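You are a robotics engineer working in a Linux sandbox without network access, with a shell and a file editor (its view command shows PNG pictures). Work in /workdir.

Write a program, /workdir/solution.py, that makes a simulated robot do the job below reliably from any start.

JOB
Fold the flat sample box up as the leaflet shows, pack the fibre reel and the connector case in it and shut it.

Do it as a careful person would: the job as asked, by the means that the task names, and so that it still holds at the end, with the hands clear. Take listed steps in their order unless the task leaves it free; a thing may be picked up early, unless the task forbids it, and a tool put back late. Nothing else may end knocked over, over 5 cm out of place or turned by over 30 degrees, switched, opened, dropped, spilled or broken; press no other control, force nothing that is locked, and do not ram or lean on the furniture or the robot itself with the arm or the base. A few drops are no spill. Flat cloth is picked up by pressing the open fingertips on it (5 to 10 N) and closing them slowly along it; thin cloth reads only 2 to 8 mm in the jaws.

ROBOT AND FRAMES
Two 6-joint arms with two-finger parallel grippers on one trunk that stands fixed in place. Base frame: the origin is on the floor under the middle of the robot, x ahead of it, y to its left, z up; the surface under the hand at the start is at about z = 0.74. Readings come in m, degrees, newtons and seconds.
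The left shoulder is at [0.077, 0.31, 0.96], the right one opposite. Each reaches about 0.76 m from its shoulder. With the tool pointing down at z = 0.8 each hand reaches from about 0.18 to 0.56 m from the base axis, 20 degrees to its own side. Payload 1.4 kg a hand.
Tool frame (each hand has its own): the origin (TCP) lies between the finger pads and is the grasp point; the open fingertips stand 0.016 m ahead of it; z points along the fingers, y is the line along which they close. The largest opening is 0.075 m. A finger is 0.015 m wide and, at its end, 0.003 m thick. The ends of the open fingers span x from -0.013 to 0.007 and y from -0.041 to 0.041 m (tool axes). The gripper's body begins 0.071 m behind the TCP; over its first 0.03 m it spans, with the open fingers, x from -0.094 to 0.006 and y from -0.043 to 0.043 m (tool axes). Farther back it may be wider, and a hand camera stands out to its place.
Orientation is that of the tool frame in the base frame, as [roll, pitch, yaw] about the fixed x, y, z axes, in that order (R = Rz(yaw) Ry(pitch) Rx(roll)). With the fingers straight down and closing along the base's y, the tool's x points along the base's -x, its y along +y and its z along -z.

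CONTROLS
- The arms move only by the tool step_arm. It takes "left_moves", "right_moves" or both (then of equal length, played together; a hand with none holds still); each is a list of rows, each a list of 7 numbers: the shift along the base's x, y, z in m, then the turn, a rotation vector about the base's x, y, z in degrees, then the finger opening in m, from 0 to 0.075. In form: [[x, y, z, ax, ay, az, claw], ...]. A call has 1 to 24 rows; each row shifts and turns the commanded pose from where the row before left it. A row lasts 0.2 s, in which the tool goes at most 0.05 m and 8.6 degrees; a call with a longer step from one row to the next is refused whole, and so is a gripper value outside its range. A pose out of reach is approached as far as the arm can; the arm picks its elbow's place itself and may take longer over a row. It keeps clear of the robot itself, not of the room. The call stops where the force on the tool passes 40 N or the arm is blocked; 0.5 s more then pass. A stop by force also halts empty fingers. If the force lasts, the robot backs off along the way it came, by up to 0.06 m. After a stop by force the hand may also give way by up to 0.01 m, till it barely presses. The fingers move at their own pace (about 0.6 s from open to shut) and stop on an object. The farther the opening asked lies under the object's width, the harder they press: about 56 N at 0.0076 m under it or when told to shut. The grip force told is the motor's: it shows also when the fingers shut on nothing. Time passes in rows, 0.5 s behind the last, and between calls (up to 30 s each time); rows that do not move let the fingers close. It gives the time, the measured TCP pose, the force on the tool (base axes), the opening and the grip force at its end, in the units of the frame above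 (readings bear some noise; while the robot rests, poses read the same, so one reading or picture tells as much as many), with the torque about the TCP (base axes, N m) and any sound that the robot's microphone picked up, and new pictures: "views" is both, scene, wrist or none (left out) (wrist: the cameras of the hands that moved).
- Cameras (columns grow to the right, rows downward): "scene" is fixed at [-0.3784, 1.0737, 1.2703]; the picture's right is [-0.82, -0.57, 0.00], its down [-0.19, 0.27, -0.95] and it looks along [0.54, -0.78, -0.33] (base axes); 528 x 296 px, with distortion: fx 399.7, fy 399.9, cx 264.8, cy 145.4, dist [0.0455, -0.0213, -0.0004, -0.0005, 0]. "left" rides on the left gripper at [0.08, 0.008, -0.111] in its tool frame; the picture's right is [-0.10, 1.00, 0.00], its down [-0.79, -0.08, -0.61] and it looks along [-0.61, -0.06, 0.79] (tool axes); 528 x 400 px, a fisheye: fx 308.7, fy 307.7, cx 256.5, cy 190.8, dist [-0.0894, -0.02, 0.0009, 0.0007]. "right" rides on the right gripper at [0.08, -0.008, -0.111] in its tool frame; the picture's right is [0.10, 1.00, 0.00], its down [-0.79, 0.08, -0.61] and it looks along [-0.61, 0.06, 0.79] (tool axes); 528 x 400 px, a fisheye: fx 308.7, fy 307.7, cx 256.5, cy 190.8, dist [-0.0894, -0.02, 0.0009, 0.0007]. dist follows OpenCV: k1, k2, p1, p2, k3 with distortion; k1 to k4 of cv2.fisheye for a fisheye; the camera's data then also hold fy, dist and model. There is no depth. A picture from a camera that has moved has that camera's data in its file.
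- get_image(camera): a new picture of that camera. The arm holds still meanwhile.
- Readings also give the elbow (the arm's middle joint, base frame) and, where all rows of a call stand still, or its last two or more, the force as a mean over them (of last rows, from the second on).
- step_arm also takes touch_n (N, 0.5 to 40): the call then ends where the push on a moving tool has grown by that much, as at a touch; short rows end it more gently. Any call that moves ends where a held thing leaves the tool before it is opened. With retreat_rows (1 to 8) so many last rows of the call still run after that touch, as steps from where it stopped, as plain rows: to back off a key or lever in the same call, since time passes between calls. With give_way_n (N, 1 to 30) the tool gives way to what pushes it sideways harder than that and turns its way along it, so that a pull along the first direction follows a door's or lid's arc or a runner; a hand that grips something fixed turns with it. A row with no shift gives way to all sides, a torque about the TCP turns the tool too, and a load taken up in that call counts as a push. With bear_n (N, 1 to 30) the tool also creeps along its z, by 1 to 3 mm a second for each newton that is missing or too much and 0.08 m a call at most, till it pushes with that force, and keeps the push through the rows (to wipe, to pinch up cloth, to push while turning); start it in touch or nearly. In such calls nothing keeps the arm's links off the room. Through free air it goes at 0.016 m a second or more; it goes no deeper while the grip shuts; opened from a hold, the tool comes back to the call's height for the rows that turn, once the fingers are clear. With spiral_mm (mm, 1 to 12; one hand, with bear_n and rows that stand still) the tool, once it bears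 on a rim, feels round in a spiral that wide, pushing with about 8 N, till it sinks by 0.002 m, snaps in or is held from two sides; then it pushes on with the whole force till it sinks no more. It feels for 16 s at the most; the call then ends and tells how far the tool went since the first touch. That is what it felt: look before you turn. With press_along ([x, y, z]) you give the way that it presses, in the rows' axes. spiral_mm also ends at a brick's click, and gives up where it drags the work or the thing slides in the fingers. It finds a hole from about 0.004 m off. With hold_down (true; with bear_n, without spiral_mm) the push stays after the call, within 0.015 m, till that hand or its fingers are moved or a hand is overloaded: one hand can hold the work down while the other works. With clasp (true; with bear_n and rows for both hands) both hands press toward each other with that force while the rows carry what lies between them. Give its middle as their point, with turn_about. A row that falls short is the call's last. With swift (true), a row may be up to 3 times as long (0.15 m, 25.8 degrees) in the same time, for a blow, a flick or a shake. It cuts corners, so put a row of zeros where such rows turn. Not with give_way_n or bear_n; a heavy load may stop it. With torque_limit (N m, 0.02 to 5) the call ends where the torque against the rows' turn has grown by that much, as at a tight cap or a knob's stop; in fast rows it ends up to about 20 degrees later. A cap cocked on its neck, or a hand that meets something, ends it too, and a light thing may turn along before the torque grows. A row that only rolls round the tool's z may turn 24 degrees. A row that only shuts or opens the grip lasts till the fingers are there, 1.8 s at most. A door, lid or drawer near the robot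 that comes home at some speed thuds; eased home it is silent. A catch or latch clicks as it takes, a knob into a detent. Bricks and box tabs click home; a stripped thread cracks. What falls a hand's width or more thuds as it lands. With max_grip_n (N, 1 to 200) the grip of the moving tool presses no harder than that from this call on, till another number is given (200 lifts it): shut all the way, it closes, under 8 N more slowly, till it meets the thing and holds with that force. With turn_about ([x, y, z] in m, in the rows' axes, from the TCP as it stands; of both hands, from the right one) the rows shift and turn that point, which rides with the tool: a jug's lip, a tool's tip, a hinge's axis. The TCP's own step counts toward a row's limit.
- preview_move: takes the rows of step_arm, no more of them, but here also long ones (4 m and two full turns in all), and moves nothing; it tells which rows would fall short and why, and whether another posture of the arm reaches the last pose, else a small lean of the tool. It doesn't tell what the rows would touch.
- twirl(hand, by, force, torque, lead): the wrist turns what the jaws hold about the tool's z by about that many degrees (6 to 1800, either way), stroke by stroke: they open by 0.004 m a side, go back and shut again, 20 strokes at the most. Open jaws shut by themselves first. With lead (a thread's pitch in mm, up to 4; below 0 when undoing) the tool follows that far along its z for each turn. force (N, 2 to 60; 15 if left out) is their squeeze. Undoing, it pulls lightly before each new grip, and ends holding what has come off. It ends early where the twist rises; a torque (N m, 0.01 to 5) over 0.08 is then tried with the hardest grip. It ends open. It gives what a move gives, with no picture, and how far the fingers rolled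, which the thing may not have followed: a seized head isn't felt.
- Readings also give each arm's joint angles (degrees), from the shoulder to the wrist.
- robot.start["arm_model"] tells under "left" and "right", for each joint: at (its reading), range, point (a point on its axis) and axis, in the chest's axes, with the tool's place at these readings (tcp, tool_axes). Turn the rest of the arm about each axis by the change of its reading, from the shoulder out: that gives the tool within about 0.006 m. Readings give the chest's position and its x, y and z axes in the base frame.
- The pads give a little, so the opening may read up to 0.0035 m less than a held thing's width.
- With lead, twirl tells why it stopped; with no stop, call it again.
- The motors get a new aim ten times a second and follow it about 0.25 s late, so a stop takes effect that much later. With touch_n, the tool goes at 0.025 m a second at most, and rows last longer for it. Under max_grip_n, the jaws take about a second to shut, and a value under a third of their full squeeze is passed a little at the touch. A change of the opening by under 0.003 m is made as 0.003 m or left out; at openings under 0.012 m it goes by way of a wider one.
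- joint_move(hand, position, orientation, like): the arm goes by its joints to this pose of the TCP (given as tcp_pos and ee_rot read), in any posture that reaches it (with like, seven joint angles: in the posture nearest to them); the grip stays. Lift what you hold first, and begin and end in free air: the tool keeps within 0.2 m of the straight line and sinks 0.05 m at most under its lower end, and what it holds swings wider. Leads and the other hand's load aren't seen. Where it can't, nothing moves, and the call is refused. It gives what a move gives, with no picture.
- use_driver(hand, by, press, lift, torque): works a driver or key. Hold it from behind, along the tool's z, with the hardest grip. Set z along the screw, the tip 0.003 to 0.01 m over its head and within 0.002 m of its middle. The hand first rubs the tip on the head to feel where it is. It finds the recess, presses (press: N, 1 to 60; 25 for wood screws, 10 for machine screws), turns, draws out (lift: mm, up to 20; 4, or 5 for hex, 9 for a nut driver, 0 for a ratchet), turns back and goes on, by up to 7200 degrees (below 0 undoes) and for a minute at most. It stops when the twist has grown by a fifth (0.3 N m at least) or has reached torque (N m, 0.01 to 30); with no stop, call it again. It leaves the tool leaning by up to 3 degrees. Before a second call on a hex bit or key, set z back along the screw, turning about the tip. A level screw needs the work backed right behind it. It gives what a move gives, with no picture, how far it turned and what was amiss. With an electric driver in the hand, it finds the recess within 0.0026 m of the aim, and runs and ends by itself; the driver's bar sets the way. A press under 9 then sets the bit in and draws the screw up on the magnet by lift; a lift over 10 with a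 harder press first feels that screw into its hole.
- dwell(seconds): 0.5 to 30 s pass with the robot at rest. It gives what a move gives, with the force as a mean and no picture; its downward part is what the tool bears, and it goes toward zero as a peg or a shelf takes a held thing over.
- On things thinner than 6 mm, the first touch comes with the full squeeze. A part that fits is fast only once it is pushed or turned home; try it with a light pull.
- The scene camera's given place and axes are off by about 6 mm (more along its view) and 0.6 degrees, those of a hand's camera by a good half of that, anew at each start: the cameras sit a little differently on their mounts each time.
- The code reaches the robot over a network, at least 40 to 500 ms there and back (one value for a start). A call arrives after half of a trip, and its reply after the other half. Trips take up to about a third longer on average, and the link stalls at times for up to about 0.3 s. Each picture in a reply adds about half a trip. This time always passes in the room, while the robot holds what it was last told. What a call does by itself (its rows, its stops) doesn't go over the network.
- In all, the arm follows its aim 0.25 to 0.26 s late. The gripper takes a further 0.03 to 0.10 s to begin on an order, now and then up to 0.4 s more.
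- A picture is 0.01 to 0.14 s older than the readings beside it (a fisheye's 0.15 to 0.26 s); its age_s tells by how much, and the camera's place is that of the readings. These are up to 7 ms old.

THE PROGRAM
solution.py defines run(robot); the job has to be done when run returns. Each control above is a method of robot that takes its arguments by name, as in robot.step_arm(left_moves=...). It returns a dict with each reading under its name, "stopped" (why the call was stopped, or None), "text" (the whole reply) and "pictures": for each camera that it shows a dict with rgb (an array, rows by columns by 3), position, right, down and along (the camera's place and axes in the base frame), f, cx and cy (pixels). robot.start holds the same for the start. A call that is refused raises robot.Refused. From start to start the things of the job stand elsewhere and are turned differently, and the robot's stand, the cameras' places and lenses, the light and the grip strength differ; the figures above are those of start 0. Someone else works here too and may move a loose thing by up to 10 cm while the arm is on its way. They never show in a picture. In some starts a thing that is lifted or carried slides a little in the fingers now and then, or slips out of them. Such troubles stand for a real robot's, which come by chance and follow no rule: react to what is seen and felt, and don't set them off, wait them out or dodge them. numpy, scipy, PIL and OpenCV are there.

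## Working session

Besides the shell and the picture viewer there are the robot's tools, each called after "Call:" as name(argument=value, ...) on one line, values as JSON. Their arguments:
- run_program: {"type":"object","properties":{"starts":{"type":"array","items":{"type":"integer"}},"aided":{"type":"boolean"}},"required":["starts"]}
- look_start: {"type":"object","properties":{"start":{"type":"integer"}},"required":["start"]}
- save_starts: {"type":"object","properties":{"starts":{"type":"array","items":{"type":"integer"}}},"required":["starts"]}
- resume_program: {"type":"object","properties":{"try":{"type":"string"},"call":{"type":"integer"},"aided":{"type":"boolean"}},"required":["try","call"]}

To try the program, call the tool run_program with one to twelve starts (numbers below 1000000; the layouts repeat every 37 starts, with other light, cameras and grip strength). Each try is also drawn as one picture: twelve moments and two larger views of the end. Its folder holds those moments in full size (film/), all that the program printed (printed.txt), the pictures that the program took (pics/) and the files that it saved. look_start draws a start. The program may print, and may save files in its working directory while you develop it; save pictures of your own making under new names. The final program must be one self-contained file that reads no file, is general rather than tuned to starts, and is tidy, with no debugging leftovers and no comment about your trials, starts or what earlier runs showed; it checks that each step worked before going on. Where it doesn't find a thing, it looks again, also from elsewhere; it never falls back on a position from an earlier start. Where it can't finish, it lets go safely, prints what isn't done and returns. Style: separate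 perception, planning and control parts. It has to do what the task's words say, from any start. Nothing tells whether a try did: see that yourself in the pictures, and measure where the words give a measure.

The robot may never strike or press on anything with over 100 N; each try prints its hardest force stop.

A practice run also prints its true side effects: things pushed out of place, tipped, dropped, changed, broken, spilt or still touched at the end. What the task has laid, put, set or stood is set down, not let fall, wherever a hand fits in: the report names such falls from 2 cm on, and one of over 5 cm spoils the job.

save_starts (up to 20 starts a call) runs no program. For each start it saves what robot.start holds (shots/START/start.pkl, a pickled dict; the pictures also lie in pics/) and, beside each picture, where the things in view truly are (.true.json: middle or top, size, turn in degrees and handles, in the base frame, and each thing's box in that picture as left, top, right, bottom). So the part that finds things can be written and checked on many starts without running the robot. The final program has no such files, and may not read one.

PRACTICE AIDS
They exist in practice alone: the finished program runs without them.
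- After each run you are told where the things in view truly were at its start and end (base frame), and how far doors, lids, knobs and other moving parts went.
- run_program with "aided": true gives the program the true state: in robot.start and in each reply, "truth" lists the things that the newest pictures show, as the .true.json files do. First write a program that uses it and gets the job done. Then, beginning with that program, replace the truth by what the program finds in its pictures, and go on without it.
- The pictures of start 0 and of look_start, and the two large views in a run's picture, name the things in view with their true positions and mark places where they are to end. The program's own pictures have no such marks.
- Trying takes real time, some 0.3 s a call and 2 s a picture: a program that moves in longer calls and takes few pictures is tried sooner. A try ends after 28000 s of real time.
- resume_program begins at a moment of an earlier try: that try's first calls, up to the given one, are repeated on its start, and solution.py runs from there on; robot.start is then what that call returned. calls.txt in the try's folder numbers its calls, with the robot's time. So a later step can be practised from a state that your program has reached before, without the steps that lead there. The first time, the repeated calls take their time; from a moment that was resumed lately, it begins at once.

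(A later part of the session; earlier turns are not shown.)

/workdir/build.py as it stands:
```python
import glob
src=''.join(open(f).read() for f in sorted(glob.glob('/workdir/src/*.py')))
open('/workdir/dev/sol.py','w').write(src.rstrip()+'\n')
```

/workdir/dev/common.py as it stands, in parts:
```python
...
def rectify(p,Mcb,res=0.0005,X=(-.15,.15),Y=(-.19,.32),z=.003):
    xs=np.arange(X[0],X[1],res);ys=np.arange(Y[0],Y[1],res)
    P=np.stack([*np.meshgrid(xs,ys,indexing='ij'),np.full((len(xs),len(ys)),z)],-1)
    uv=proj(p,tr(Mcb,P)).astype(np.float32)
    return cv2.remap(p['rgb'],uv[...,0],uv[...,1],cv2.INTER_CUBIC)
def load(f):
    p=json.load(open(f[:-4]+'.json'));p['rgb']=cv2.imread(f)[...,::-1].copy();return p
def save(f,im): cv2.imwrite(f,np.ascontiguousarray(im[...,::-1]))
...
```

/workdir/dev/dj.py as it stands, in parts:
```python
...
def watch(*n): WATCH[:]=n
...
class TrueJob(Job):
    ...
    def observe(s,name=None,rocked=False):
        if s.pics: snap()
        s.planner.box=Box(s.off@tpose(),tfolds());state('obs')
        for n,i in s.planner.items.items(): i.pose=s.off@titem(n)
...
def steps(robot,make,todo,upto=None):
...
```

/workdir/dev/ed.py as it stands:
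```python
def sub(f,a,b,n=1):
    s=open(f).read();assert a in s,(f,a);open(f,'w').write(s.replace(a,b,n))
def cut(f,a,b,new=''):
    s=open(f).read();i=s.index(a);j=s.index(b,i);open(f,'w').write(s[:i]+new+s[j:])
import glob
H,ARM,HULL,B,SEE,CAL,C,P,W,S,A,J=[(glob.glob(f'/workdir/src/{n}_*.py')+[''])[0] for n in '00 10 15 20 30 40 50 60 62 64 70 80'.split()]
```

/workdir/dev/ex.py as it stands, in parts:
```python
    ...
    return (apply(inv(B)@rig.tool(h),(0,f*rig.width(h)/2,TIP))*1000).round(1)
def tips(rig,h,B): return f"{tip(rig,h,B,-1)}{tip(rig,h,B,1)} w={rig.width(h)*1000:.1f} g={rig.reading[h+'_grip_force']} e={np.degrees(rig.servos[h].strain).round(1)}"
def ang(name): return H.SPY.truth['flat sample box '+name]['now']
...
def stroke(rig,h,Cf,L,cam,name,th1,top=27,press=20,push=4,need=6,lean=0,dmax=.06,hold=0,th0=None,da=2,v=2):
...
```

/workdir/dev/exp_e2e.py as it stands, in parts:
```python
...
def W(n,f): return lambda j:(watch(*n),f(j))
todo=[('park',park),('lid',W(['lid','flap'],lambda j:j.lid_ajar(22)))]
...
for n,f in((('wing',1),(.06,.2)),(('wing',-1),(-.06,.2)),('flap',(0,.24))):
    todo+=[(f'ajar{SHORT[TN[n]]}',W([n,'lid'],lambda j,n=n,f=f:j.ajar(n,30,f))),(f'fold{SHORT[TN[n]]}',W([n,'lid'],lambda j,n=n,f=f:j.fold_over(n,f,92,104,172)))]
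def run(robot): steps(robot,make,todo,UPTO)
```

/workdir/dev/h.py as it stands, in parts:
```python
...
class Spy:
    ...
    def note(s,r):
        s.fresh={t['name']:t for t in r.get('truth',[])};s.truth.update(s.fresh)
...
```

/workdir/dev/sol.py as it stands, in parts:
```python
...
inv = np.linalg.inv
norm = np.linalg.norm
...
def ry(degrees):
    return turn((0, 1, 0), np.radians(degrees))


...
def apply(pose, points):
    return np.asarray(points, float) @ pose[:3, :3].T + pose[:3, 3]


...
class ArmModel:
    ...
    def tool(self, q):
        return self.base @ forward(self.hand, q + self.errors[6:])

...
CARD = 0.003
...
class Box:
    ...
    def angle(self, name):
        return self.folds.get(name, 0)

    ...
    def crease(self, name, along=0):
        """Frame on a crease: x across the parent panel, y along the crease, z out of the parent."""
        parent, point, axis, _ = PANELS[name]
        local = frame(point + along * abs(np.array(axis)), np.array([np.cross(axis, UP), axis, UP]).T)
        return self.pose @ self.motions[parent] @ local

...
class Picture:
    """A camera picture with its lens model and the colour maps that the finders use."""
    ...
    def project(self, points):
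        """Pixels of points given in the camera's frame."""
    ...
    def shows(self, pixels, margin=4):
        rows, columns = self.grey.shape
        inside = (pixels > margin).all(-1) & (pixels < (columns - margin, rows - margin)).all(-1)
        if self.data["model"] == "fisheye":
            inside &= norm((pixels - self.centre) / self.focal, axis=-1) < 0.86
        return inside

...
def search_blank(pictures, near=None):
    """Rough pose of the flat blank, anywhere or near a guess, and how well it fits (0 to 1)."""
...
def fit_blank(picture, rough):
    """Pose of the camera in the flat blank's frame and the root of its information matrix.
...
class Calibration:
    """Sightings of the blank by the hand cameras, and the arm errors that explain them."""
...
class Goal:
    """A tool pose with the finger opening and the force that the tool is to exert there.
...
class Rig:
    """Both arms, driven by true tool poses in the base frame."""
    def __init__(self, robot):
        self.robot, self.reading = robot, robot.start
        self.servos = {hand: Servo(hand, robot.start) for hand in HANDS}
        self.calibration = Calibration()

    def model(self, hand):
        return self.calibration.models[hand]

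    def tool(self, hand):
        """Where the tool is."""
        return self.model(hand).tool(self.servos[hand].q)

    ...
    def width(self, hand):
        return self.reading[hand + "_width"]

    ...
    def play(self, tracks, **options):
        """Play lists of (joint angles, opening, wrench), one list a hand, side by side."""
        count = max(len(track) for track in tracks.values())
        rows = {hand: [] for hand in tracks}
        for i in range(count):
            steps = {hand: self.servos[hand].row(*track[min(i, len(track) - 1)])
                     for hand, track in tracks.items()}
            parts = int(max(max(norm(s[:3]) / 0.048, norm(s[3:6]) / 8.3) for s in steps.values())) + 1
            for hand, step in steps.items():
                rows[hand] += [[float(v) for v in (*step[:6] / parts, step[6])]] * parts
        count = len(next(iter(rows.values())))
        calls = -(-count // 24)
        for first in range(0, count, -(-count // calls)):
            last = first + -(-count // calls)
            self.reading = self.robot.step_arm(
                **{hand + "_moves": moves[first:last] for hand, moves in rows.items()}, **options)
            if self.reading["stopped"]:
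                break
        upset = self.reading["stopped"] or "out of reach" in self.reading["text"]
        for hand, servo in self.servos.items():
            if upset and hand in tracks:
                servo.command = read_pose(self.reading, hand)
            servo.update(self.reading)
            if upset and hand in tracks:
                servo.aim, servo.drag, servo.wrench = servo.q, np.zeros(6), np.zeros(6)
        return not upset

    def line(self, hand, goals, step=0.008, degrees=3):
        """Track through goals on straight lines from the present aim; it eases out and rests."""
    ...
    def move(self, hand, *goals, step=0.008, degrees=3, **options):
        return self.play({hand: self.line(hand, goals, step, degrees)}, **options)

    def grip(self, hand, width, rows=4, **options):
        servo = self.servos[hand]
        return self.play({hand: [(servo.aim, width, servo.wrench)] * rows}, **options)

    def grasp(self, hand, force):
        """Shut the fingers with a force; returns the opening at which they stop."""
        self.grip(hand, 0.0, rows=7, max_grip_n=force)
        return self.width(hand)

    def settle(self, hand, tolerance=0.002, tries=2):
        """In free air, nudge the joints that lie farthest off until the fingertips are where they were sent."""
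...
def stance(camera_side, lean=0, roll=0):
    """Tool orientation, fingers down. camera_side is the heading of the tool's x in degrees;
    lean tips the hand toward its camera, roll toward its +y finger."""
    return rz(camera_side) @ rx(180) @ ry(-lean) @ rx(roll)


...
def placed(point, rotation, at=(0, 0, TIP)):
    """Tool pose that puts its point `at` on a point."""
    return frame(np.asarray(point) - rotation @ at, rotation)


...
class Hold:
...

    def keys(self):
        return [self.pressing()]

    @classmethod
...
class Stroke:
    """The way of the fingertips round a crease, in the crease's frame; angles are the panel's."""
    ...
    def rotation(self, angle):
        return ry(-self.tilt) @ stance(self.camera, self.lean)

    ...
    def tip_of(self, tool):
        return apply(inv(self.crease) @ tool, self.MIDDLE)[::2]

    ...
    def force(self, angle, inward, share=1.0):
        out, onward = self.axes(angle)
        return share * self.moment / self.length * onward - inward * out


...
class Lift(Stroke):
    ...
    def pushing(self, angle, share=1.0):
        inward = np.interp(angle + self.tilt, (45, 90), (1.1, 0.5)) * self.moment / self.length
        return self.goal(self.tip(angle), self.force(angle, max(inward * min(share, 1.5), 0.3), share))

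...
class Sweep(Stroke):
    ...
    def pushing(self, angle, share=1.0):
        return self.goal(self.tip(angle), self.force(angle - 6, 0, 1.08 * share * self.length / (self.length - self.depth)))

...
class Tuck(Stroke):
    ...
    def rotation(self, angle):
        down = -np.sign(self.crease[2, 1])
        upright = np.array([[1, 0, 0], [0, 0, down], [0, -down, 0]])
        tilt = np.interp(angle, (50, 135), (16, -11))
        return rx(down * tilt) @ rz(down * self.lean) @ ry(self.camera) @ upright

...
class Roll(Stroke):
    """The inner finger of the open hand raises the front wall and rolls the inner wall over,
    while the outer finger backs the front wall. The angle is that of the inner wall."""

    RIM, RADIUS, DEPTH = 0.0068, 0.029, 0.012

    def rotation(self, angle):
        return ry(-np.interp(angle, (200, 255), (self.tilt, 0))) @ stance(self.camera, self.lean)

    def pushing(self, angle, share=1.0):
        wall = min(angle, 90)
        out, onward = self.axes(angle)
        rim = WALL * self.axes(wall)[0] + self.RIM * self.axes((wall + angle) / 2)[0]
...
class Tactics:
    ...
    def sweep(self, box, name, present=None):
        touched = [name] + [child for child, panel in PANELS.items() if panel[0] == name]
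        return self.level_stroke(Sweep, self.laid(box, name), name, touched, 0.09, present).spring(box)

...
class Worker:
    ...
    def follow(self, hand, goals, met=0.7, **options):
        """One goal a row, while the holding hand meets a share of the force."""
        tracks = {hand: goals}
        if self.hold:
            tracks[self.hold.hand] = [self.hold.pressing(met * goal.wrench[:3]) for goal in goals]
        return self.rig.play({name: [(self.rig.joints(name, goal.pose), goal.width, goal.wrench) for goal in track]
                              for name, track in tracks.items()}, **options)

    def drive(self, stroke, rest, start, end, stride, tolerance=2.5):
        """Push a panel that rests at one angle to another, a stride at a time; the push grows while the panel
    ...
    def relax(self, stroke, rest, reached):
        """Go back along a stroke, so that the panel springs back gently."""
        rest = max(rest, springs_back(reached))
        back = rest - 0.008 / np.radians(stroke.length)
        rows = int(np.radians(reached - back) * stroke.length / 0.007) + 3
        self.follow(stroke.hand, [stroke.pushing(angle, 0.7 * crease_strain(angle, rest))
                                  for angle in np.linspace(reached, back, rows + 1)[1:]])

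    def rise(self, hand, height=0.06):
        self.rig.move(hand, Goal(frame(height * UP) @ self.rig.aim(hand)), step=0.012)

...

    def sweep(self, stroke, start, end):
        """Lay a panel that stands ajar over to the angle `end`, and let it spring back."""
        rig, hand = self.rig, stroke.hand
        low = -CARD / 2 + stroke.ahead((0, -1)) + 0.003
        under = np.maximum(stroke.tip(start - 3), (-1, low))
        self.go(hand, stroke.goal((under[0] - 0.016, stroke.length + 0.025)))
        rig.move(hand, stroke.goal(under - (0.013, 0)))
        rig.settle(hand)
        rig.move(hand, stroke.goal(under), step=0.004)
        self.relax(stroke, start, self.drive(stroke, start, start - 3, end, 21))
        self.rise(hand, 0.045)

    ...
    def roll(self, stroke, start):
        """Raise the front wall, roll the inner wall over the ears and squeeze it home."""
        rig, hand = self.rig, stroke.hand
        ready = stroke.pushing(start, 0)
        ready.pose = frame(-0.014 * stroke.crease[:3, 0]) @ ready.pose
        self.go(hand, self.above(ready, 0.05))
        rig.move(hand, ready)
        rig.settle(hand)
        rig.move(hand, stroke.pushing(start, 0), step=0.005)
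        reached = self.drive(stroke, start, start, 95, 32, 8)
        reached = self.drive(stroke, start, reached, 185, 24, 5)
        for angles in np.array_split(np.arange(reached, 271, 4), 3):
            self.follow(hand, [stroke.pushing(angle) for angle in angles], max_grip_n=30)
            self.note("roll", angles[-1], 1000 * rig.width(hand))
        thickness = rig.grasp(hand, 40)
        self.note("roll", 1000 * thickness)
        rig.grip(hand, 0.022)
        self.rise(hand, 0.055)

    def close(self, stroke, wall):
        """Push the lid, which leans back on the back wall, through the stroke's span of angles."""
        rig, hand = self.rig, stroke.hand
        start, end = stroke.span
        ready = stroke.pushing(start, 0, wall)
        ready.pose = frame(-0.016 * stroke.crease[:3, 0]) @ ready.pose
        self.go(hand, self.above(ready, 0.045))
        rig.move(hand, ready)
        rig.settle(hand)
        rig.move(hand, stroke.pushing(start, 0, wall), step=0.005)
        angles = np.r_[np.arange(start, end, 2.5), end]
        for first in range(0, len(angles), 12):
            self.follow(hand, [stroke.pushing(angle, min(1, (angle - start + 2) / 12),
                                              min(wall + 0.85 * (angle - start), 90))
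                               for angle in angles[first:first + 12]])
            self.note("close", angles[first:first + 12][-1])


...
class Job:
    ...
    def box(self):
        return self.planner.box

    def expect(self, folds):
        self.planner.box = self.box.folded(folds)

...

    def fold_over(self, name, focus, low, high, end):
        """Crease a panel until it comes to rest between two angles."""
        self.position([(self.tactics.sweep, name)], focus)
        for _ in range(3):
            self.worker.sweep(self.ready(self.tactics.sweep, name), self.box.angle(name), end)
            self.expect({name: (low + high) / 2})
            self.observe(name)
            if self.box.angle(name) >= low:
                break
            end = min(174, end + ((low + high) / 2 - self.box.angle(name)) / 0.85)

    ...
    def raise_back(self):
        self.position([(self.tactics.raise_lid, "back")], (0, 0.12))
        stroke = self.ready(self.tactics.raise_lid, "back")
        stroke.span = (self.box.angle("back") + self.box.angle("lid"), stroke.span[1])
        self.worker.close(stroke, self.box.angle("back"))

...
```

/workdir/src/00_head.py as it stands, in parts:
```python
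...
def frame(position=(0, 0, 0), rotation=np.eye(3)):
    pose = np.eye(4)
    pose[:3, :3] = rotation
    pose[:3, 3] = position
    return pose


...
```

```bash
cd /workdir/dev; cat > slot.py <<'E'
import glob,numpy as np,cv2,sol,common
from sol import *
out=[]
fs=sorted(glob.glob('/workdir/runs/040_start1/pics/*_right.png')+glob.glob('/workdir/runs/040_start1/pics/*_left.png'))
for f in fs[:16]:
    p=Picture(common.load(f));r=fit_blank(p,search_blank([p])[0])
    if r is None: continue
    v=inv(r[0]);px=p.project(apply(v,np.array([[.047,-.07,.003],[-.047,-.07,.003]])));d=norm(apply(v,np.array([[.047,-.07,.003],[-.047,-.07,.003]])),axis=1)
    for s,ok,dd in zip((1,-1),p.shows(px),d):
        if ok: out.append((dd,f,s,v,p))
out.sort(key=lambda e:e[0]);ims=[]
for dd,f,s,v,p in out[:4]:
    print(dd,f,s,inv(v)[:3,3])
    X=(.01,.1) if s>0 else(-.1,-.01)
    im=common.rectify(p.data,v,.0002,X,(-.09,-.055)).copy()
    for y in(-.0765,-.0697): cv2.line(im,(int((y+.09)/.0002),0),(int((y+.09)/.0002),25),(255,0,0),1)
    ims.append(im)
common.save('/tmp/v.png',np.hstack([i[:440,:175] for i in ims]))
E
python3 slot.py
```

```text
0.22190771090020958 /workdir/runs/040_start1/pics/009_left.png -1 [-0.17523418 -0.02381094  0.17811595]
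0.22800355940585268 /workdir/runs/040_start1/pics/027_right.png -1 [-0.18744338 -0.07108223  0.18261099]
0.23530254700448805 /workdir/runs/040_start1/pics/031_right.png -1 [-0.02527236 -0.11073982  0.23372812]
0.2451907267244425 /workdir/runs/040_start1/pics/031_right.png 1 [-0.02527236 -0.11073982  0.23372812]
```

View /tmp/v.png

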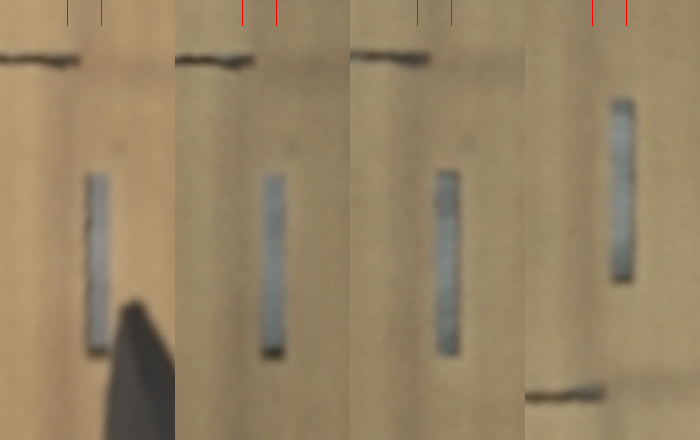

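```bash
cd /workdir
cat > solution.py <<'E'
import sys; sys.path.insert(0,'/workdir/dev')
from exp_e2e import *
def seat(j):
    watch('front','rim','inner')
    rig,w=j.rig,j.worker;hand='right';c=j.box.crease('front',0.0)
    def G(z,down,width=0.0,tilt=0,x=.0025):
        return Goal(c@frame((x,0,.03),ry(tilt))@placed((0,0,z-.03),stance(90,0),Stroke.MIDDLE),width,-down*UP)
    def N(l): w.note('roll',l,1000*apply(inv(c)@rig.tool(hand),Stroke.MIDDLE),rig.reading[hand+'_force'][2],10000*rig.width(hand),rig.reading[hand+'_grip_force'])
    rig.move(hand,G(.056,0,.024));rig.settle(hand);rig.move(hand,G(.022,0,.024));N('in')
    rig.grasp(hand,8);N('grip8')
    for d in (6,12,18):
        rig.move(hand,G(.022,d));N(d)
    rig.move(hand,G(.012,0));rig.grasp(hand,20);N('grip20')
    for t in (8,16,24):
        rig.move(hand,G(.012,2,0,t));N(f't{t}')
    rig.move(hand,G(.012,0));N('back')
    rig.grip(hand,.024);N('open');w.rise(hand)
    j.observe()
todo.insert([n for n,_ in todo].index('roll')+1,('seat',seat))
def run(robot): steps(robot,make,todo,'seat')
E
```

```text
(no output)
```

Call:
resume_program(try="062_start1", call=345, aided=true)

```text
start 1: the program ran to its end; ended at 827 s after 10 calls; force stops 0; side effects: sample box is still touched; sample box front is still touched; sample box inner is still touched; picture: runs/064_start1/film.png
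truly, at the start (base frame, m): flat sample box middle [0.434, 0.067, 0.741], turned -3.0 degrees; fibre reel middle [0.481, -0.137, 0.753], turned -35.0 degrees; flat sample box inside top [0.435, 0.068, 0.743], turned -3.0 degrees; connector case middle [0.465, -0.249, 0.752], turned 51.0 degrees; flat sample box left side middle [0.326, 0.072, 0.741], turned to 0.0 degrees (shut 90.0, open 0.0); flat sample box left back ear middle [0.332, 0.17, 0.741], turned to 0.0 degrees (shut 90.0, open 0.0); flat sample box back wall middle [0.44, 0.165, 0.741], turned to -0.0 degrees (shut 90.0, open 0.0); flat sample box left front ear middle [0.321, -0.028, 0.741], turned to -0.0 degrees (shut 90.0, open 0.0); flat sample box left lid wing middle [0.347, 0.266, 0.741], turned to 0.0 degrees (shut 90.0, open 0.0); flat sample box front wall middle [0.429, -0.032, 0.741], turned to -0.0 degrees (shut 90.0, open 0.0); flat sample box lid middle [0.445, 0.258, 0.741], turned to 0.0 degrees (shut 90.0, open 0.0); flat sample box wall top middle [0.428, -0.056, 0.741], turned to -0.0 degrees (shut 90.0, open 0.0); flat sample box inner wall middle [0.427, -0.081, 0.741], turned to 0.0 degrees (shut 90.0, open 0.0); flat sample box right side middle [0.542, 0.061, 0.741], turned to 0.0 degrees (shut 90.0, open 0.0); flat sample box right back ear middle [0.547, 0.158, 0.741], turned to 0.0 degrees (shut 90.0, open 0.0); flat sample box lid flap middle [0.449, 0.346, 0.741], turned to 0.0 degrees (shut 90.0, open 0.0)
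truly, at the end (base frame, m): flat sample box middle [0.39, 0.078, 0.741], turned 0.0 degrees; fibre reel middle [0.34, -0.428, 0.753], turned 0.0 degrees; flat sample box inside top [0.39, 0.08, 0.743], turned 0.0 degrees; connector case middle [0.282, -0.385, 0.752], turned 0.0 degrees; flat sample box wall top middle [0.389, 0.005, 0.785], turned to 80.0 degrees (shut 90.0, open 0.0); flat sample box inner wall middle [0.389, 0.008, 0.764], turned to 100.5 degrees (shut 90.0, open 0.0); flat sample box front wall middle [0.389, 0.002, 0.763], turned to 90.6 degrees (shut 90.0, open 0.0); flat sample box back wall middle [0.39, 0.176, 0.741], turned to 0.0 degrees (shut 90.0, open 0.0); flat sample box left back ear middle [0.328, 0.154, 0.763], turned to 84.5 degrees (shut 90.0, open 0.0); flat sample box left front ear middle [0.33, 0.005, 0.763], turned to 90.0 degrees (shut 90.0, open 0.0); flat sample box right back ear middle [0.453, 0.154, 0.763], turned to 81.5 degrees (shut 90.0, open 0.0); flat sample box left side middle [0.303, 0.078, 0.763], turned to 89.3 degrees (shut 90.0, open 0.0); flat sample box right side middle [0.476, 0.077, 0.763], turned to 89.2 degrees (shut 90.0, open 0.0); flat sample box lid middle [0.391, 0.265, 0.765], turned to 19.0 degrees (shut 90.0, open 0.0); flat sample box left lid wing middle [0.293, 0.269, 0.766], turned to 0.1 degrees (shut 90.0, open 0.0); flat sample box right lid wing middle [0.489, 0.267, 0.766], turned to 0.0 degrees (shut 90.0, open 0.0)
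truly, parts that move: flat sample box left side turns from 90 (shut) to 0 (open) degrees: 0 at the start, 0 to 89.6 on the way, 89.3 at the end; flat sample box left back ear turns from 90 (shut) to 0 (open) degrees: 0 at the start, 0 to 84.5 on the way, 84.5 at the end; flat sample box back wall turns from 90 (shut) to 0 (open) degrees: -0 at the start, -0 to -0 on the way, 0 at the end; flat sample box left front ear turns from 90 (shut) to 0 (open) degrees: -0 at the start, -0 to 90 on the way, 90 at the end; flat sample box left lid wing turns from 90 (shut) to 0 (open) degrees: 0 at the start, 0 to 0.1 on the way, 0.1 at the end; flat sample box front wall turns from 90 (shut) to 0 (open) degrees: -0 at the start, -0 to 90.6 on the way, 90.6 at the end; flat sample box lid turns from 90 (shut) to 0 (open) degrees: 0 at the start, 0 to 19 on the way, 19 at the end; flat sample box wall top turns from 90 (shut) to 0 (open) degrees: -0 at the start, -0 to 80 on the way, 80 at the end
resumed 062_start1/ck_roll.pkl
in,[ 5.1 -2.2 21.8],3,221,1=87+68+88 | grip8,[ 2.4 -1.7 21.6],4,88,19=90+69+111 | 6,[ 2.4 -1.8 20.8],10,88,19=90+69+111 | 12,[ 2.6 -0.7 19.5],15,88,19=90+69+111 | 18,[ 2.4 -0.8 19.2],18,88,19=90+70+110 | grip20,[ 3.3 -1.6 21.4],8,88,20=90+70+110 | t8,[ 1.9 -1.  20.8],6,101,26=91+77+103 |   ~~ 355 heard click, click
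  ~~click 355
t16,[ 1.1 -1.  20.4],6,120,25=91+80+100 | Traceback (most recent call last):
  File "/workdir/dev/sol.py", line 841, in move
    return self.play({hand: self.line(hand, goals, step, degrees)}, **options)
                            ~~~~~~~~~^^^^^^^^^^^^^^^^^^^^^^^^^^^^
  File "/workdir/dev/sol.py", line 826, in line
    track.append((self.joints(hand, blend(poses[i], poses[i + 1], t)),
                  ~~~~~~~~~~~^^^^^^^^^^^^^^^^^^^^^^^^^^^^^^^^^^^^^^^^
  File "/workdir/dev/sol.py", line 779, in joints
    raise Trouble(f"the {hand} hand cannot reach {pose[:3, 3].round(3)}")
sol.Trouble: the right hand cannot reach [0.377 0.007 0.77 ]
```

```bash
cd /workdir
cd dev; python3 - <<'E'
from ed import *
sub(W,'''    def keys(self):
        return [self.pushing(angle) for angle in (20, 90, 170, 270)]
''','''    def astride(self, height, width, force=(0, 0), tilt=0):
        """The fingers on both sides of the rolled wall, the outer one at its face."""
        middle = self.crease @ frame((width / 2 - CARD / 2, 0, 0.028), ry(tilt))
        pose = middle @ placed((0, 0, height - 0.028), self.rotation(270), self.MIDDLE)
        return Goal(pose, width if width > self.THICK else 0.0, self.crease[:3, :3] @ (force[0], 0, force[1]))

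    def seating(self, tilt):
        """Shut on the wall and leaning inward, the hand draws the inner wall down, and its tabs into their slots."""
        return self.astride(0.014, self.THICK, (0, -2), tilt)

    def keys(self):
        return [self.pushing(angle) for angle in (20, 90, 170)] + [self.astride(0.003, 0.029), self.seating(self.SEAT)]
''')
sub(W,"RIM, RADIUS, DEPTH = 0.0068, 0.029, 0.012","RIM, RADIUS, DEPTH, THICK, SEAT = 0.0068, 0.029, 0.012, 0.009, 17")
cut(A,"        for angles in np.array_split(np.arange(reached, 271, 4), 3):","    def close(self",'''        self.follow(hand, [stroke.pushing(angle) for angle in np.r_[np.arange(reached, 208, 4), 208]], max_grip_n=15)
        rig.clicks = 0
        for attempt in range(4):
            if attempt % 2 == 0:
                self.squeeze_home(stroke)
            rig.move(hand, stroke.astride(0.014, 0.016, (0, 3)), stroke.astride(0.014, 0.016), step=0.004)
            self.follow(hand, [stroke.seating(0)] * 5 + [stroke.seating(tilt) for tilt in np.linspace(0, stroke.SEAT, 8)]
                        + [stroke.seating(stroke.SEAT)] * 2, max_grip_n=22 + 4 * attempt)
            self.note("roll", 1000 * stroke.tip_of(rig.tool(hand)), 10000 * rig.width(hand))
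            if rig.clicks:
                break
            rig.move(hand, stroke.astride(0.014, 0.02, tilt=stroke.SEAT), stroke.astride(0.014, 0.018))
        rig.move(hand, stroke.astride(0.016, 0.026, tilt=stroke.SEAT), stroke.astride(0.03, 0.026),
                 stroke.astride(0.07, 0.026))
        self.note("roll")
        return rig.clicks > 0

    def squeeze_home(self, stroke):
        """Go down to the floor astride the half-rolled wall and squeeze its edge over the slots."""
        rig, hand = self.rig, stroke.hand
        for press in (12, 15, 18):
            top = max(stroke.tip_of(rig.tool(hand))[1], 0.003)
            self.follow(hand, [stroke.astride(0.003 + (top - 0.003) * (1 - share), 0.029 + 0.2 * (top - 0.003) * (1 - share),
                                              (1.5, 5 * (1 - share) - press)) for share in np.r_[np.linspace(0, 1, 8), 1]])
            self.note("roll", 1000 * stroke.tip_of(rig.tool(hand)), 10000 * rig.width(hand))
            if stroke.tip_of(rig.tool(hand))[1] < 0.007:
                break
        self.follow(hand, [stroke.astride(0.002, 0.029, (1, -press)) for press in (8, 4, 1, 0)])
        self.follow(hand, [Goal(stroke.astride(0.003, width).pose, 0.0) for width in (0.024, 0.019, 0.014, *[0.01] * 5)],
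                    max_grip_n=30)
        self.note("roll", 1000 * stroke.tip_of(rig.tool(hand)), 10000 * rig.width(hand))

''')
sub(C,'''        self.calibration = Calibration()

    def model''','''        self.calibration = Calibration()
        self.clicks = 0

    def model''')
sub(C,'''            if self.reading["stopped"]:
                break
''','''            self.clicks += str(self.reading.get("heard")).count("click")
            if self.reading["stopped"]:
                break
''')
E
cd ..; grep -n "def roll" -A12 src/64_steps.py; python3 build.py; cat >> dev/dj.py <<'E'
Rig.clicks=0
E
cat > solution.py <<'E'
import sys; sys.path.insert(0,'/workdir/dev')
from exp_e2e import *
def run(robot): steps(robot,make,todo,'foldwR')
E
cat src/64_steps.py
```

```text
98:    def roll(self, box, name, present=None):
99-        spots = [box.point(x, y) for x in (-0.035, 0, 0.035) for y in (0.03, 0.05)]
100-        touched = ["front", "rim", "inner", ("front ear", 1), ("front ear", -1)]
101-        return self.level_stroke(Roll, box, name, touched, 0.06, present, spots, 12)
102-
103-    def raise_lid(self, box, name, present=None):
104-        spots = [box.point(x, y) for x in (-0.035, 0, 0.035) for y in (-0.03, 0)]
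105-        return self.level_stroke(Close, box, name, ["back", "lid", "flap"], 0.09, present, spots, 10,
106-                                 span=(box.angle("back") + box.angle("lid") + 8, 120))
107-
108-    def tuck(self, box, name, present=None):
109-        crease = box.folded({("side", name[1]): 85}).crease(name, -0.012 * name[1])
110-        spots = [box.point(x, y) for x in (-0.04, 0.04) for y in (-0.145, -0.04, 0.04, 0.1)]
GOOD = 0.012            # worth of a plan that needs no bettering


class Plan:
    """A stroke of one hand, with the hold that the other hand keeps meanwhile."""

    def __init__(self, worth=-1.0, stroke=None, hold=None):
        self.worth, self.stroke, self.hold = worth, stroke, hold
        self.rock = None

    def spring(self, box):
        """Tell the holds on the lid how far it stands off the table until they press it."""
        for hold in (self.rock, self.hold):
            local = apply(inv(box.rocked().pose @ box.motions["lid"]), hold.spot) if hold else (0, 0)
            if local[1] > LID_Y:
                hold.sprung = box.on("lid", *local[:2]) - hold.spot
        return self


class Tactics:
    """Plans the steps of the folding: which hand does what, and where the box has to lie for it."""

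    def __init__(self, planner):
        self.planner = planner

    def together(self, box, strokes, touched, spots, press, slack, present=None, hands=HANDS):
        """The best stroke and hold, by either hand; `slack` is how far aside the hold may be."""
        planner, best = self.planner, Plan()
        spots = [spot for spot in spots if spot[0] > planner.room.edge + 0.02]

        def cost(stroke, hold):
            return 0.3 * max(0, abs(apply(inv(stroke.crease), hold.spot)[1]) - slack)

        for hand in hands:
            firsts = planner.ranked(hand, strokes(hand), box, touched)[:8]
            if firsts and 1.3 * firsts[0][0] > best.worth and firsts[0][0] > -0.02 and spots:
                seconds = planner.ranked(other(hand), Hold.options(other(hand), spots, press), box, ["lid"])[:30]
                if present and present.hand != hand:
                    seconds += [(worth + 0.004, *rest) for worth, *rest in planner.ranked(other(hand), [present], box, ["lid"])]
                best = max(best, Plan(*planner.best_pair(firsts, seconds, cost)), key=lambda plan: plan.worth)
        return best

    def level_stroke(self, way, box, name, touched, slack, present, spots=None, press=15.0, hands=HANDS, **details):
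        length, width, alongs, levers, asides = FOLDS[kind(name)]
        spots = spots or [apply(box.crease(name, aside), (lever, 0, CARD / 2)) for lever in levers for aside in asides]

        def strokes(hand):
            return [option for along in alongs
                    for option in way.options(hand, box.crease(name, along), length, CREASE_MOMENT * width, **details)]

        return self.together(box, strokes, touched, spots, press, slack, present, hands)

    def prise(self, box, name, present=None):
        plan = self.level_stroke(Prise, box, name, ["lid", "flap"], 0.015, present, press=14)
        if plan.stroke and apply(plan.stroke.crease, (-plan.stroke.length, 0, 0))[0] < self.planner.room.edge + 0.02:
            return Plan()
        return plan

    def lift(self, box, name, present=None):
        return self.level_stroke(Lift, box, name, ["lid", "flap"], 0.05, present)

    def pinch(self, box, name, present=None):
        """A pinch. A panel of the floor is first raised off the table by a press on the lid.
        The front wall is taken by the inner wall, and the floor is held while it is turned up."""
        length, _, alongs, levers, asides = FOLDS[kind(name)]
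        panel, root, touched = ("inner", 0.0498, ["rim", "inner"]) if name == "front" else (name, 0, [])
        rocks = PANELS[name][0] == "floor"
        lying = box.sagged().rocked() if rocks else box

        def strokes(hand):
            return [option for along in alongs for option in Pinch.options(
                hand, box.crease(panel, along), length - root,
                start=box.angle(panel), root=root, rocking=lying.pose @ inv(box.pose))]

        if not rocks:
            return max((Plan(*self.planner.ranked(hand, strokes(hand), box, [name, "lid"])[0][:2]) for hand in HANDS),
                       key=lambda plan: plan.worth)
        hands = ["right" if box.pose[1, 1] > 0 else "left"]
        spots = [lying.on("lid", x, y) for x in (-0.04, 0, 0.04) for y in (0.16, 0.19)]
        plan = self.together(box, strokes, [name] + touched, spots, 6, 1.0, None, hands)
        plan.rock, plan.hold = plan.hold, None
        if plan.stroke and root:
            hand, spots = plan.rock.hand, [box.point(x, y) for x in asides for y in (-0.01, 0.02)]
            beside = self.planner.reach(plan.stroke.hand, plan.stroke.keys()[3:], box, [name] + touched)
            worth, plan.hold, _ = self.planner.ranked(hand, Hold.options(hand, spots, 12), box, ["lid"], beside)[0]
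            plan.worth = min(plan.worth, worth + 0.004)
        return plan.spring(box)

    @staticmethod
    def laid(box, name):
        """The box as it lies when the parent of a panel is pressed onto the table."""
        return box.sagged().rocked() if PANELS[name][0] == "lid" else box

    def sweep(self, box, name, present=None):
        touched = [name] + [child for child, panel in PANELS.items() if panel[0] == name]
        return self.level_stroke(Sweep, self.laid(box, name), name, touched, 0.09, present).spring(box)

    def roll(self, box, name, present=None):
        spots = [box.point(x, y) for x in (-0.035, 0, 0.035) for y in (0.03, 0.05)]
        touched = ["front", "rim", "inner", ("front ear", 1), ("front ear", -1)]
        return self.level_stroke(Roll, box, name, touched, 0.06, present, spots, 12)

    def raise_lid(self, box, name, present=None):
        spots = [box.point(x, y) for x in (-0.035, 0, 0.035) for y in (-0.03, 0)]
        return self.level_stroke(Close, box, name, ["back", "lid", "flap"], 0.09, present, spots, 10,
                                 span=(box.angle("back") + box.angle("lid") + 8, 120))

    def tuck(self, box, name, present=None):
        crease = box.folded({("side", name[1]): 85}).crease(name, -0.012 * name[1])
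        spots = [box.point(x, y) for x in (-0.04, 0.04) for y in (-0.145, -0.04, 0.04, 0.1)]
        return self.together(box, lambda hand: Tuck.options(hand, crease, 0.04, CREASE_MOMENT * 0.038),
                             [name, ("side", name[1])], spots, 12, 1.0, present)

    def worth(self, box, steps, enough):
        """The worth of the poorest of some steps (planning method, panel), if it is above `enough`."""
        least = 1.0
        for method, name in steps:
            least = min(least, method(box, name).worth)
            if least <= enough:
                break
        return least

    def clearance(self, box):
        """How far the box keeps from the leaflet and the robot."""
        points = np.pad(box.corners(), ((0, 0), (0, 1)))
        gaps = [self.planner.room.leaflet_gap(points), gap_to_block(points, *BODY_BLOCKS[1])]
        high = points[points[:, 2] > TABLE_Z + 0.03]
        gaps += [gap_to_block(high, BODY_BLOCKS[0][0] - 0.03 * UP, BODY_BLOCKS[0][1])] if len(high) else []
        return min(gaps)

    def room_for(self, box):
        """How far the box keeps from all things around and from falling off the table."""
        room, corners = self.planner.room, box.corners()
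        gaps = [self.clearance(box), box.middle()[0] - room.edge - 0.03, room.end - corners[:, 1].max() + 0.1]
        return min(gaps + [item.gap_to_outline(corners) for item in self.planner.items.values()])

    def way_to(self, box, pose):
        """Poses of the box on its way to another pose."""
        middle = frame(apply(inv(box.pose), box.middle()) * (1, 1, 0))
        count = int(max(norm(pose[:3, 3] - box.pose[:3, 3]) / 0.02,
                        np.degrees(abs(wrap(heading(pose) - heading(box.pose)))) / 5)) + 2
        return [blend(box.pose @ middle, pose @ middle, t) @ inv(middle) for t in np.linspace(0, 1, count)]

    @staticmethod
    def walls(box):
        """The walls by which the box can be taken."""
        walls = [("side", s) for s in (1, -1) if 35 < box.angle(("side", s)) < 110]
        return walls + ["front"] * (box.angle("rim") + box.angle("inner") > 160)

    def mover(self, box, pose):
        """The best way to bring the box to a pose: by a standing wall if there is one, else by dragging."""
        planner, poses = self.planner, self.way_to(box, pose)
        walls = self.walls(box)
        clear = min(self.room_for(box.at(on_way)) for on_way in poses)
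        if clear < min(0.012, self.room_for(box) - 0.003):
            return -1.0, None
        ranking = []
        for hand in HANDS:
            if walls:
                options = [option for wall in walls for option in Carry.options(hand, box, wall, poses)]
            else:
                spots = [box.point(0, y) for y in (0.05, 0, 0.095)]
                spots = [spot for spot in spots if min(spot[0], spot[0] + pose[0, 3] - box.pose[0, 3]) > planner.room.edge + 0.02]
                options = Drag.options(hand, spots, pose[:3, 3] - box.pose[:3, 3])
            ranking += planner.ranked(hand, options, Box(box.pose))[:1]
        return max(ranking, key=lambda entry: entry[0], default=(-1.0, None))[:2]

    def square(self, box, name, present=None):
        """A grip on a wall that sets it upright."""
        ranking = [self.planner.ranked(hand, Carry.options(hand, box, name, [box.pose]), Box(box.pose))[0] for hand in HANDS]
        return Plan(*max(ranking, key=lambda entry: entry[0])[:2])

    def place_for(self, box, steps, focus):
        """Where the box should lie for some steps, as the move that brings it there (None to stay)."""
        best = (self.worth(box, steps, -1) + 0.002 + min(0, self.room_for(box) - 0.01), None)
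        yaw = heading(box.pose)
        yaws = [np.pi * round(yaw / np.pi) + np.radians(off) for off in (0, 22, -22, 45, -45)] if self.walls(box) else [yaw]
        poses = [on_table(x, y, yaw) @ frame((-focus[0], -focus[1], 0))
                 for yaw in yaws for x in np.arange(0.29, 0.5, 0.03) for y in (-0.12, -0.05, 0.02, 0.09, 0.16, 0.23)]

        def effort(pose):
            x, y, _ = apply(pose, (*focus, 0))
            return (0.01 * norm(pose[:3, 3] - box.pose[:3, 3]) + 0.02 * np.hypot(x - 0.38, 0.5 * (y - 0.02))
                    + 0.005 * abs(np.sin(heading(pose))))

        for pose in sorted(poses, key=effort):
            if best[0] > GOOD - effort(pose):
                break
            room = self.room_for(box.at(pose))
            if room > 0.012:
                loss = effort(pose) + 0.3 * max(0, 0.03 - room)
                worth = self.worth(box.at(pose), steps, best[0] + loss) - loss
                if worth > best[0]:
                    ease, move = self.mover(box, pose)
                    if min(worth, ease + 0.004) > best[0]:
                        best = (min(worth, ease + 0.004), move)
        return best
```

Call:
resume_program(try="060_start1", call=322, aided=true)

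```text
start 1: the program ran to its end; ended at 933 s after 75 calls; force stops 0; side effects: sample box lid is still touched; picture: runs/065_start1/film.png
truly, at the start (base frame, m): flat sample box middle [0.434, 0.067, 0.741], turned -3.0 degrees; fibre reel middle [0.481, -0.137, 0.753], turned -35.0 degrees; flat sample box inside top [0.435, 0.068, 0.743], turned -3.0 degrees; connector case middle [0.465, -0.249, 0.752], turned 51.0 degrees; flat sample box left side middle [0.326, 0.072, 0.741], turned to 0.0 degrees (shut 90.0, open 0.0); flat sample box left back ear middle [0.332, 0.17, 0.741], turned to 0.0 degrees (shut 90.0, open 0.0); flat sample box back wall middle [0.44, 0.165, 0.741], turned to -0.0 degrees (shut 90.0, open 0.0); flat sample box left front ear middle [0.321, -0.028, 0.741], turned to -0.0 degrees (shut 90.0, open 0.0); flat sample box left lid wing middle [0.347, 0.266, 0.741], turned to 0.0 degrees (shut 90.0, open 0.0); flat sample box front wall middle [0.429, -0.032, 0.741], turned to -0.0 degrees (shut 90.0, open 0.0); flat sample box lid middle [0.445, 0.258, 0.741], turned to 0.0 degrees (shut 90.0, open 0.0); flat sample box wall top middle [0.428, -0.056, 0.741], turned to -0.0 degrees (shut 90.0, open 0.0); flat sample box inner wall middle [0.427, -0.081, 0.741], turned to 0.0 degrees (shut 90.0, open 0.0); flat sample box right side middle [0.542, 0.061, 0.741], turned to 0.0 degrees (shut 90.0, open 0.0); flat sample box right back ear middle [0.547, 0.158, 0.741], turned to 0.0 degrees (shut 90.0, open 0.0); flat sample box lid flap middle [0.449, 0.346, 0.741], turned to 0.0 degrees (shut 90.0, open 0.0)
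truly, at the end (base frame, m): flat sample box middle [0.461, -0.026, 0.774], turned 45.0 degrees; fibre reel middle [0.34, -0.428, 0.753], turned 0.0 degrees; flat sample box inside top [0.459, -0.025, 0.775], turned 45.0 degrees; connector case middle [0.282, -0.385, 0.752], turned 0.0 degrees; flat sample box lid middle [0.329, 0.106, 0.741], turned to 16.6 degrees (shut 90.0, open 0.0); flat sample box back wall middle [0.394, 0.041, 0.748], turned to -1.5 degrees (shut 90.0, open 0.0); flat sample box right lid wing middle [0.384, 0.165, 0.758], turned to 97.0 degrees (shut 90.0, open 0.0); flat sample box left back ear middle [0.362, -0.014, 0.774], turned to 84.4 degrees (shut 90.0, open 0.0); flat sample box left lid wing middle [0.258, 0.039, 0.742], turned to 0.1 degrees (shut 90.0, open 0.0); flat sample box right back ear middle [0.449, 0.074, 0.775], turned to 81.4 degrees (shut 90.0, open 0.0); flat sample box lid flap middle [0.267, 0.169, 0.742], turned to 1.2 degrees (shut 90.0, open 0.0); flat sample box right side middle [0.519, 0.039, 0.795], turned to 89.4 degrees (shut 90.0, open 0.0); flat sample box left side middle [0.396, -0.083, 0.795], turned to 91.3 degrees (shut 90.0, open 0.0); flat sample box inner wall middle [0.504, -0.07, 0.814], turned to 98.9 degrees (shut 90.0, open 0.0); flat sample box wall top middle [0.503, -0.069, 0.835], turned to 80.0 degrees (shut 90.0, open 0.0); flat sample box front wall middle [0.509, -0.075, 0.814], turned to 89.4 degrees (shut 90.0, open 0.0)
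truly, parts that move: flat sample box left side turns from 90 (shut) to 0 (open) degrees: 0 at the start, 0 to 91.3 on the way, 91.3 at the end; flat sample box left back ear turns from 90 (shut) to 0 (open) degrees: 0 at the start, 0 to 84.5 on the way, 84.4 at the end; flat sample box back wall turns from 90 (shut) to 0 (open) degrees: -0 at the start, -1.5 to 1.4 on the way, -1.5 at the end; flat sample box left front ear turns from 90 (shut) to 0 (open) degrees: -0 at the start, -0 to 97.4 on the way, 89.6 at the end; flat sample box left lid wing turns from 90 (shut) to 0 (open) degrees: 0 at the start, 0 to 0.1 on the way, 0.1 at the end; flat sample box front wall turns from 90 (shut) to 0 (open) degrees: -0 at the start, -0 to 90.8 on the way, 89.4 at the end; flat sample box lid turns from 90 (shut) to 0 (open) degrees: 0 at the start, 0 to 19.8 on the way, 16.6 at the end; flat sample box wall top turns from 90 (shut) to 0 (open) degrees: -0 at the start, -0 to 97.3 on the way, 80 at the end
resumed 060_start1/ck_ajarF.pkl

position 13 None | 
plan front 11 Roll:r(90,14,15)@[0.36 0.01] Hold:l@[0.38 0.13]z[ 0.3 -0.3] None | 53,57,4,10=47+11+14 | 89,91,1,7=80+12+15 | 115,127,2,10=91+17+20 | 151,156,2,7=91+41+23 | 180,179,0,4=91+63+22 | 185,186,1,6=91+69+22 | [10.9  0.1],278=90+97+56 | [1.3 2.7],88=90+71+109 |   ~~ 341 heard click, click
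  ~~click 341
[-0.1 17. ],143=91+80+100 | =89+80+99 | 
[343] obs fr=89 rim=80 in=99 lid=19 flap=1 sL=90 feL=90 beL=84 sR=89 feR=90 beR=82 [0.39  0.079] -0.6 tilt 0 
CK roll call 343

position 6 Carry:r->[ 0.45 -0.02],45 | 
[356] obs fr=89 rim=80 in=99 lid=20 flap=1 sL=91 feL=90 beL=84 sR=89 feR=90 beR=81 [ 0.462 -0.027] 44.5 tilt 0 
plan ('wing', 1) 12 Pinch:l(-90,35,17)@[0.38 0.16] None None | =0+20 | =0+19 | 26=53+18 | 26=103+18 | 
[370] obs fr=89 rim=80 in=99 bk=-2 lid=18 flap=1 sL=91 feL=90 beL=84 sR=89 feR=90 beR=81 wR=52 [ 0.464 -0.03 ] 44.6 tilt 0 
CK ajarwR call 370

position 14 None | 
plan ('wing', 1) 12 Sweep:l(-90,33,0)@[0.38 0.16] Hold:r@[0.34 0.09]z[0.1 0.2] None | 70,76,1,10=67+17 | 97,101,0,9=95+17 | 122,120,1,9=118+17 | 141,140,1,9=141+17 | 161,167,0,9=166+17 | 172,174,1,8=172+17 | 
[387] obs fr=89 rim=80 in=99 bk=-2 lid=17 flap=1 sL=91 feL=90 beL=84 sR=89 feR=90 beR=81 wR=91 [ 0.464 -0.03 ] 44.6 tilt 15 
plan ('wing', 1) 16 Sweep:l(-90,33,0)@[0.38 0.16] Hold:r@[0.34 0.09]z[0.1 0.2] None | 109,115,3,10=111+17 | 136,140,3,9=141+17 | 161,169,2,8=168+17 | 174,174,2,6=172+17 | 
[397] obs fr=89 rim=80 in=99 bk=-2 lid=17 flap=1 sL=91 feL=90 beL=84 sR=89 feR=90 beR=81 wR=97 [ 0.464 -0.03 ] 44.6 tilt 15 
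CK foldwR call 397
```

```bash
cd /workdir
cd dev; python3 - <<'E'
from ed import *
sub(A,'''    def sweep(self, stroke, start, end):
        """Lay a panel that stands ajar over to the angle `end`, and let it spring back."""''','''    def sweep(self, stroke, start, end, seconds=0):
        """Lay a panel that stands ajar over to the angle `end`, keep it there a while and let it spring back."""''')
sub(A,'''        self.relax(stroke, start, self.drive(stroke, start, start - 3, end, 21))
''','''        reached = self.drive(stroke, start, start - 3, end, 21)
        if seconds:
            rig.robot.dwell(seconds=seconds)
        self.relax(stroke, start, reached)
''')
sub(J,"def fold_over(self, name, focus, low, high, end):","def fold_over(self, name, focus, low, high, end, seconds=0):")
sub(J,"self.box.angle(name), end)\n            self.expect({name: (low + high) / 2})\n            self.observe(name)\n            if self.box.angle(name) >= low:","self.box.angle(name), end, seconds)\n            self.expect({name: (low + high) / 2})\n            self.observe(name)\n            if self.box.angle(name) >= low:")
E
cd ..; python3 build.py; sed -i 's/j.fold_over(n,f,92,104,172)/j.fold_over(n,f,*((97,104,172,8) if n=="flap" else (88,104,172,2)))/' dev/exp_e2e.py
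cat >> dev/exp_e2e.py <<'E'
todo+=[('raise',W(['back','lid'],lambda j:(j.raise_back(),j.observe())))]
E
cat > solution.py <<'E'
import sys; sys.path.insert(0,'/workdir/dev')
from exp_e2e import *
def run(robot): steps(robot,make,todo,'raise')
E
```

```text
(no output)
```

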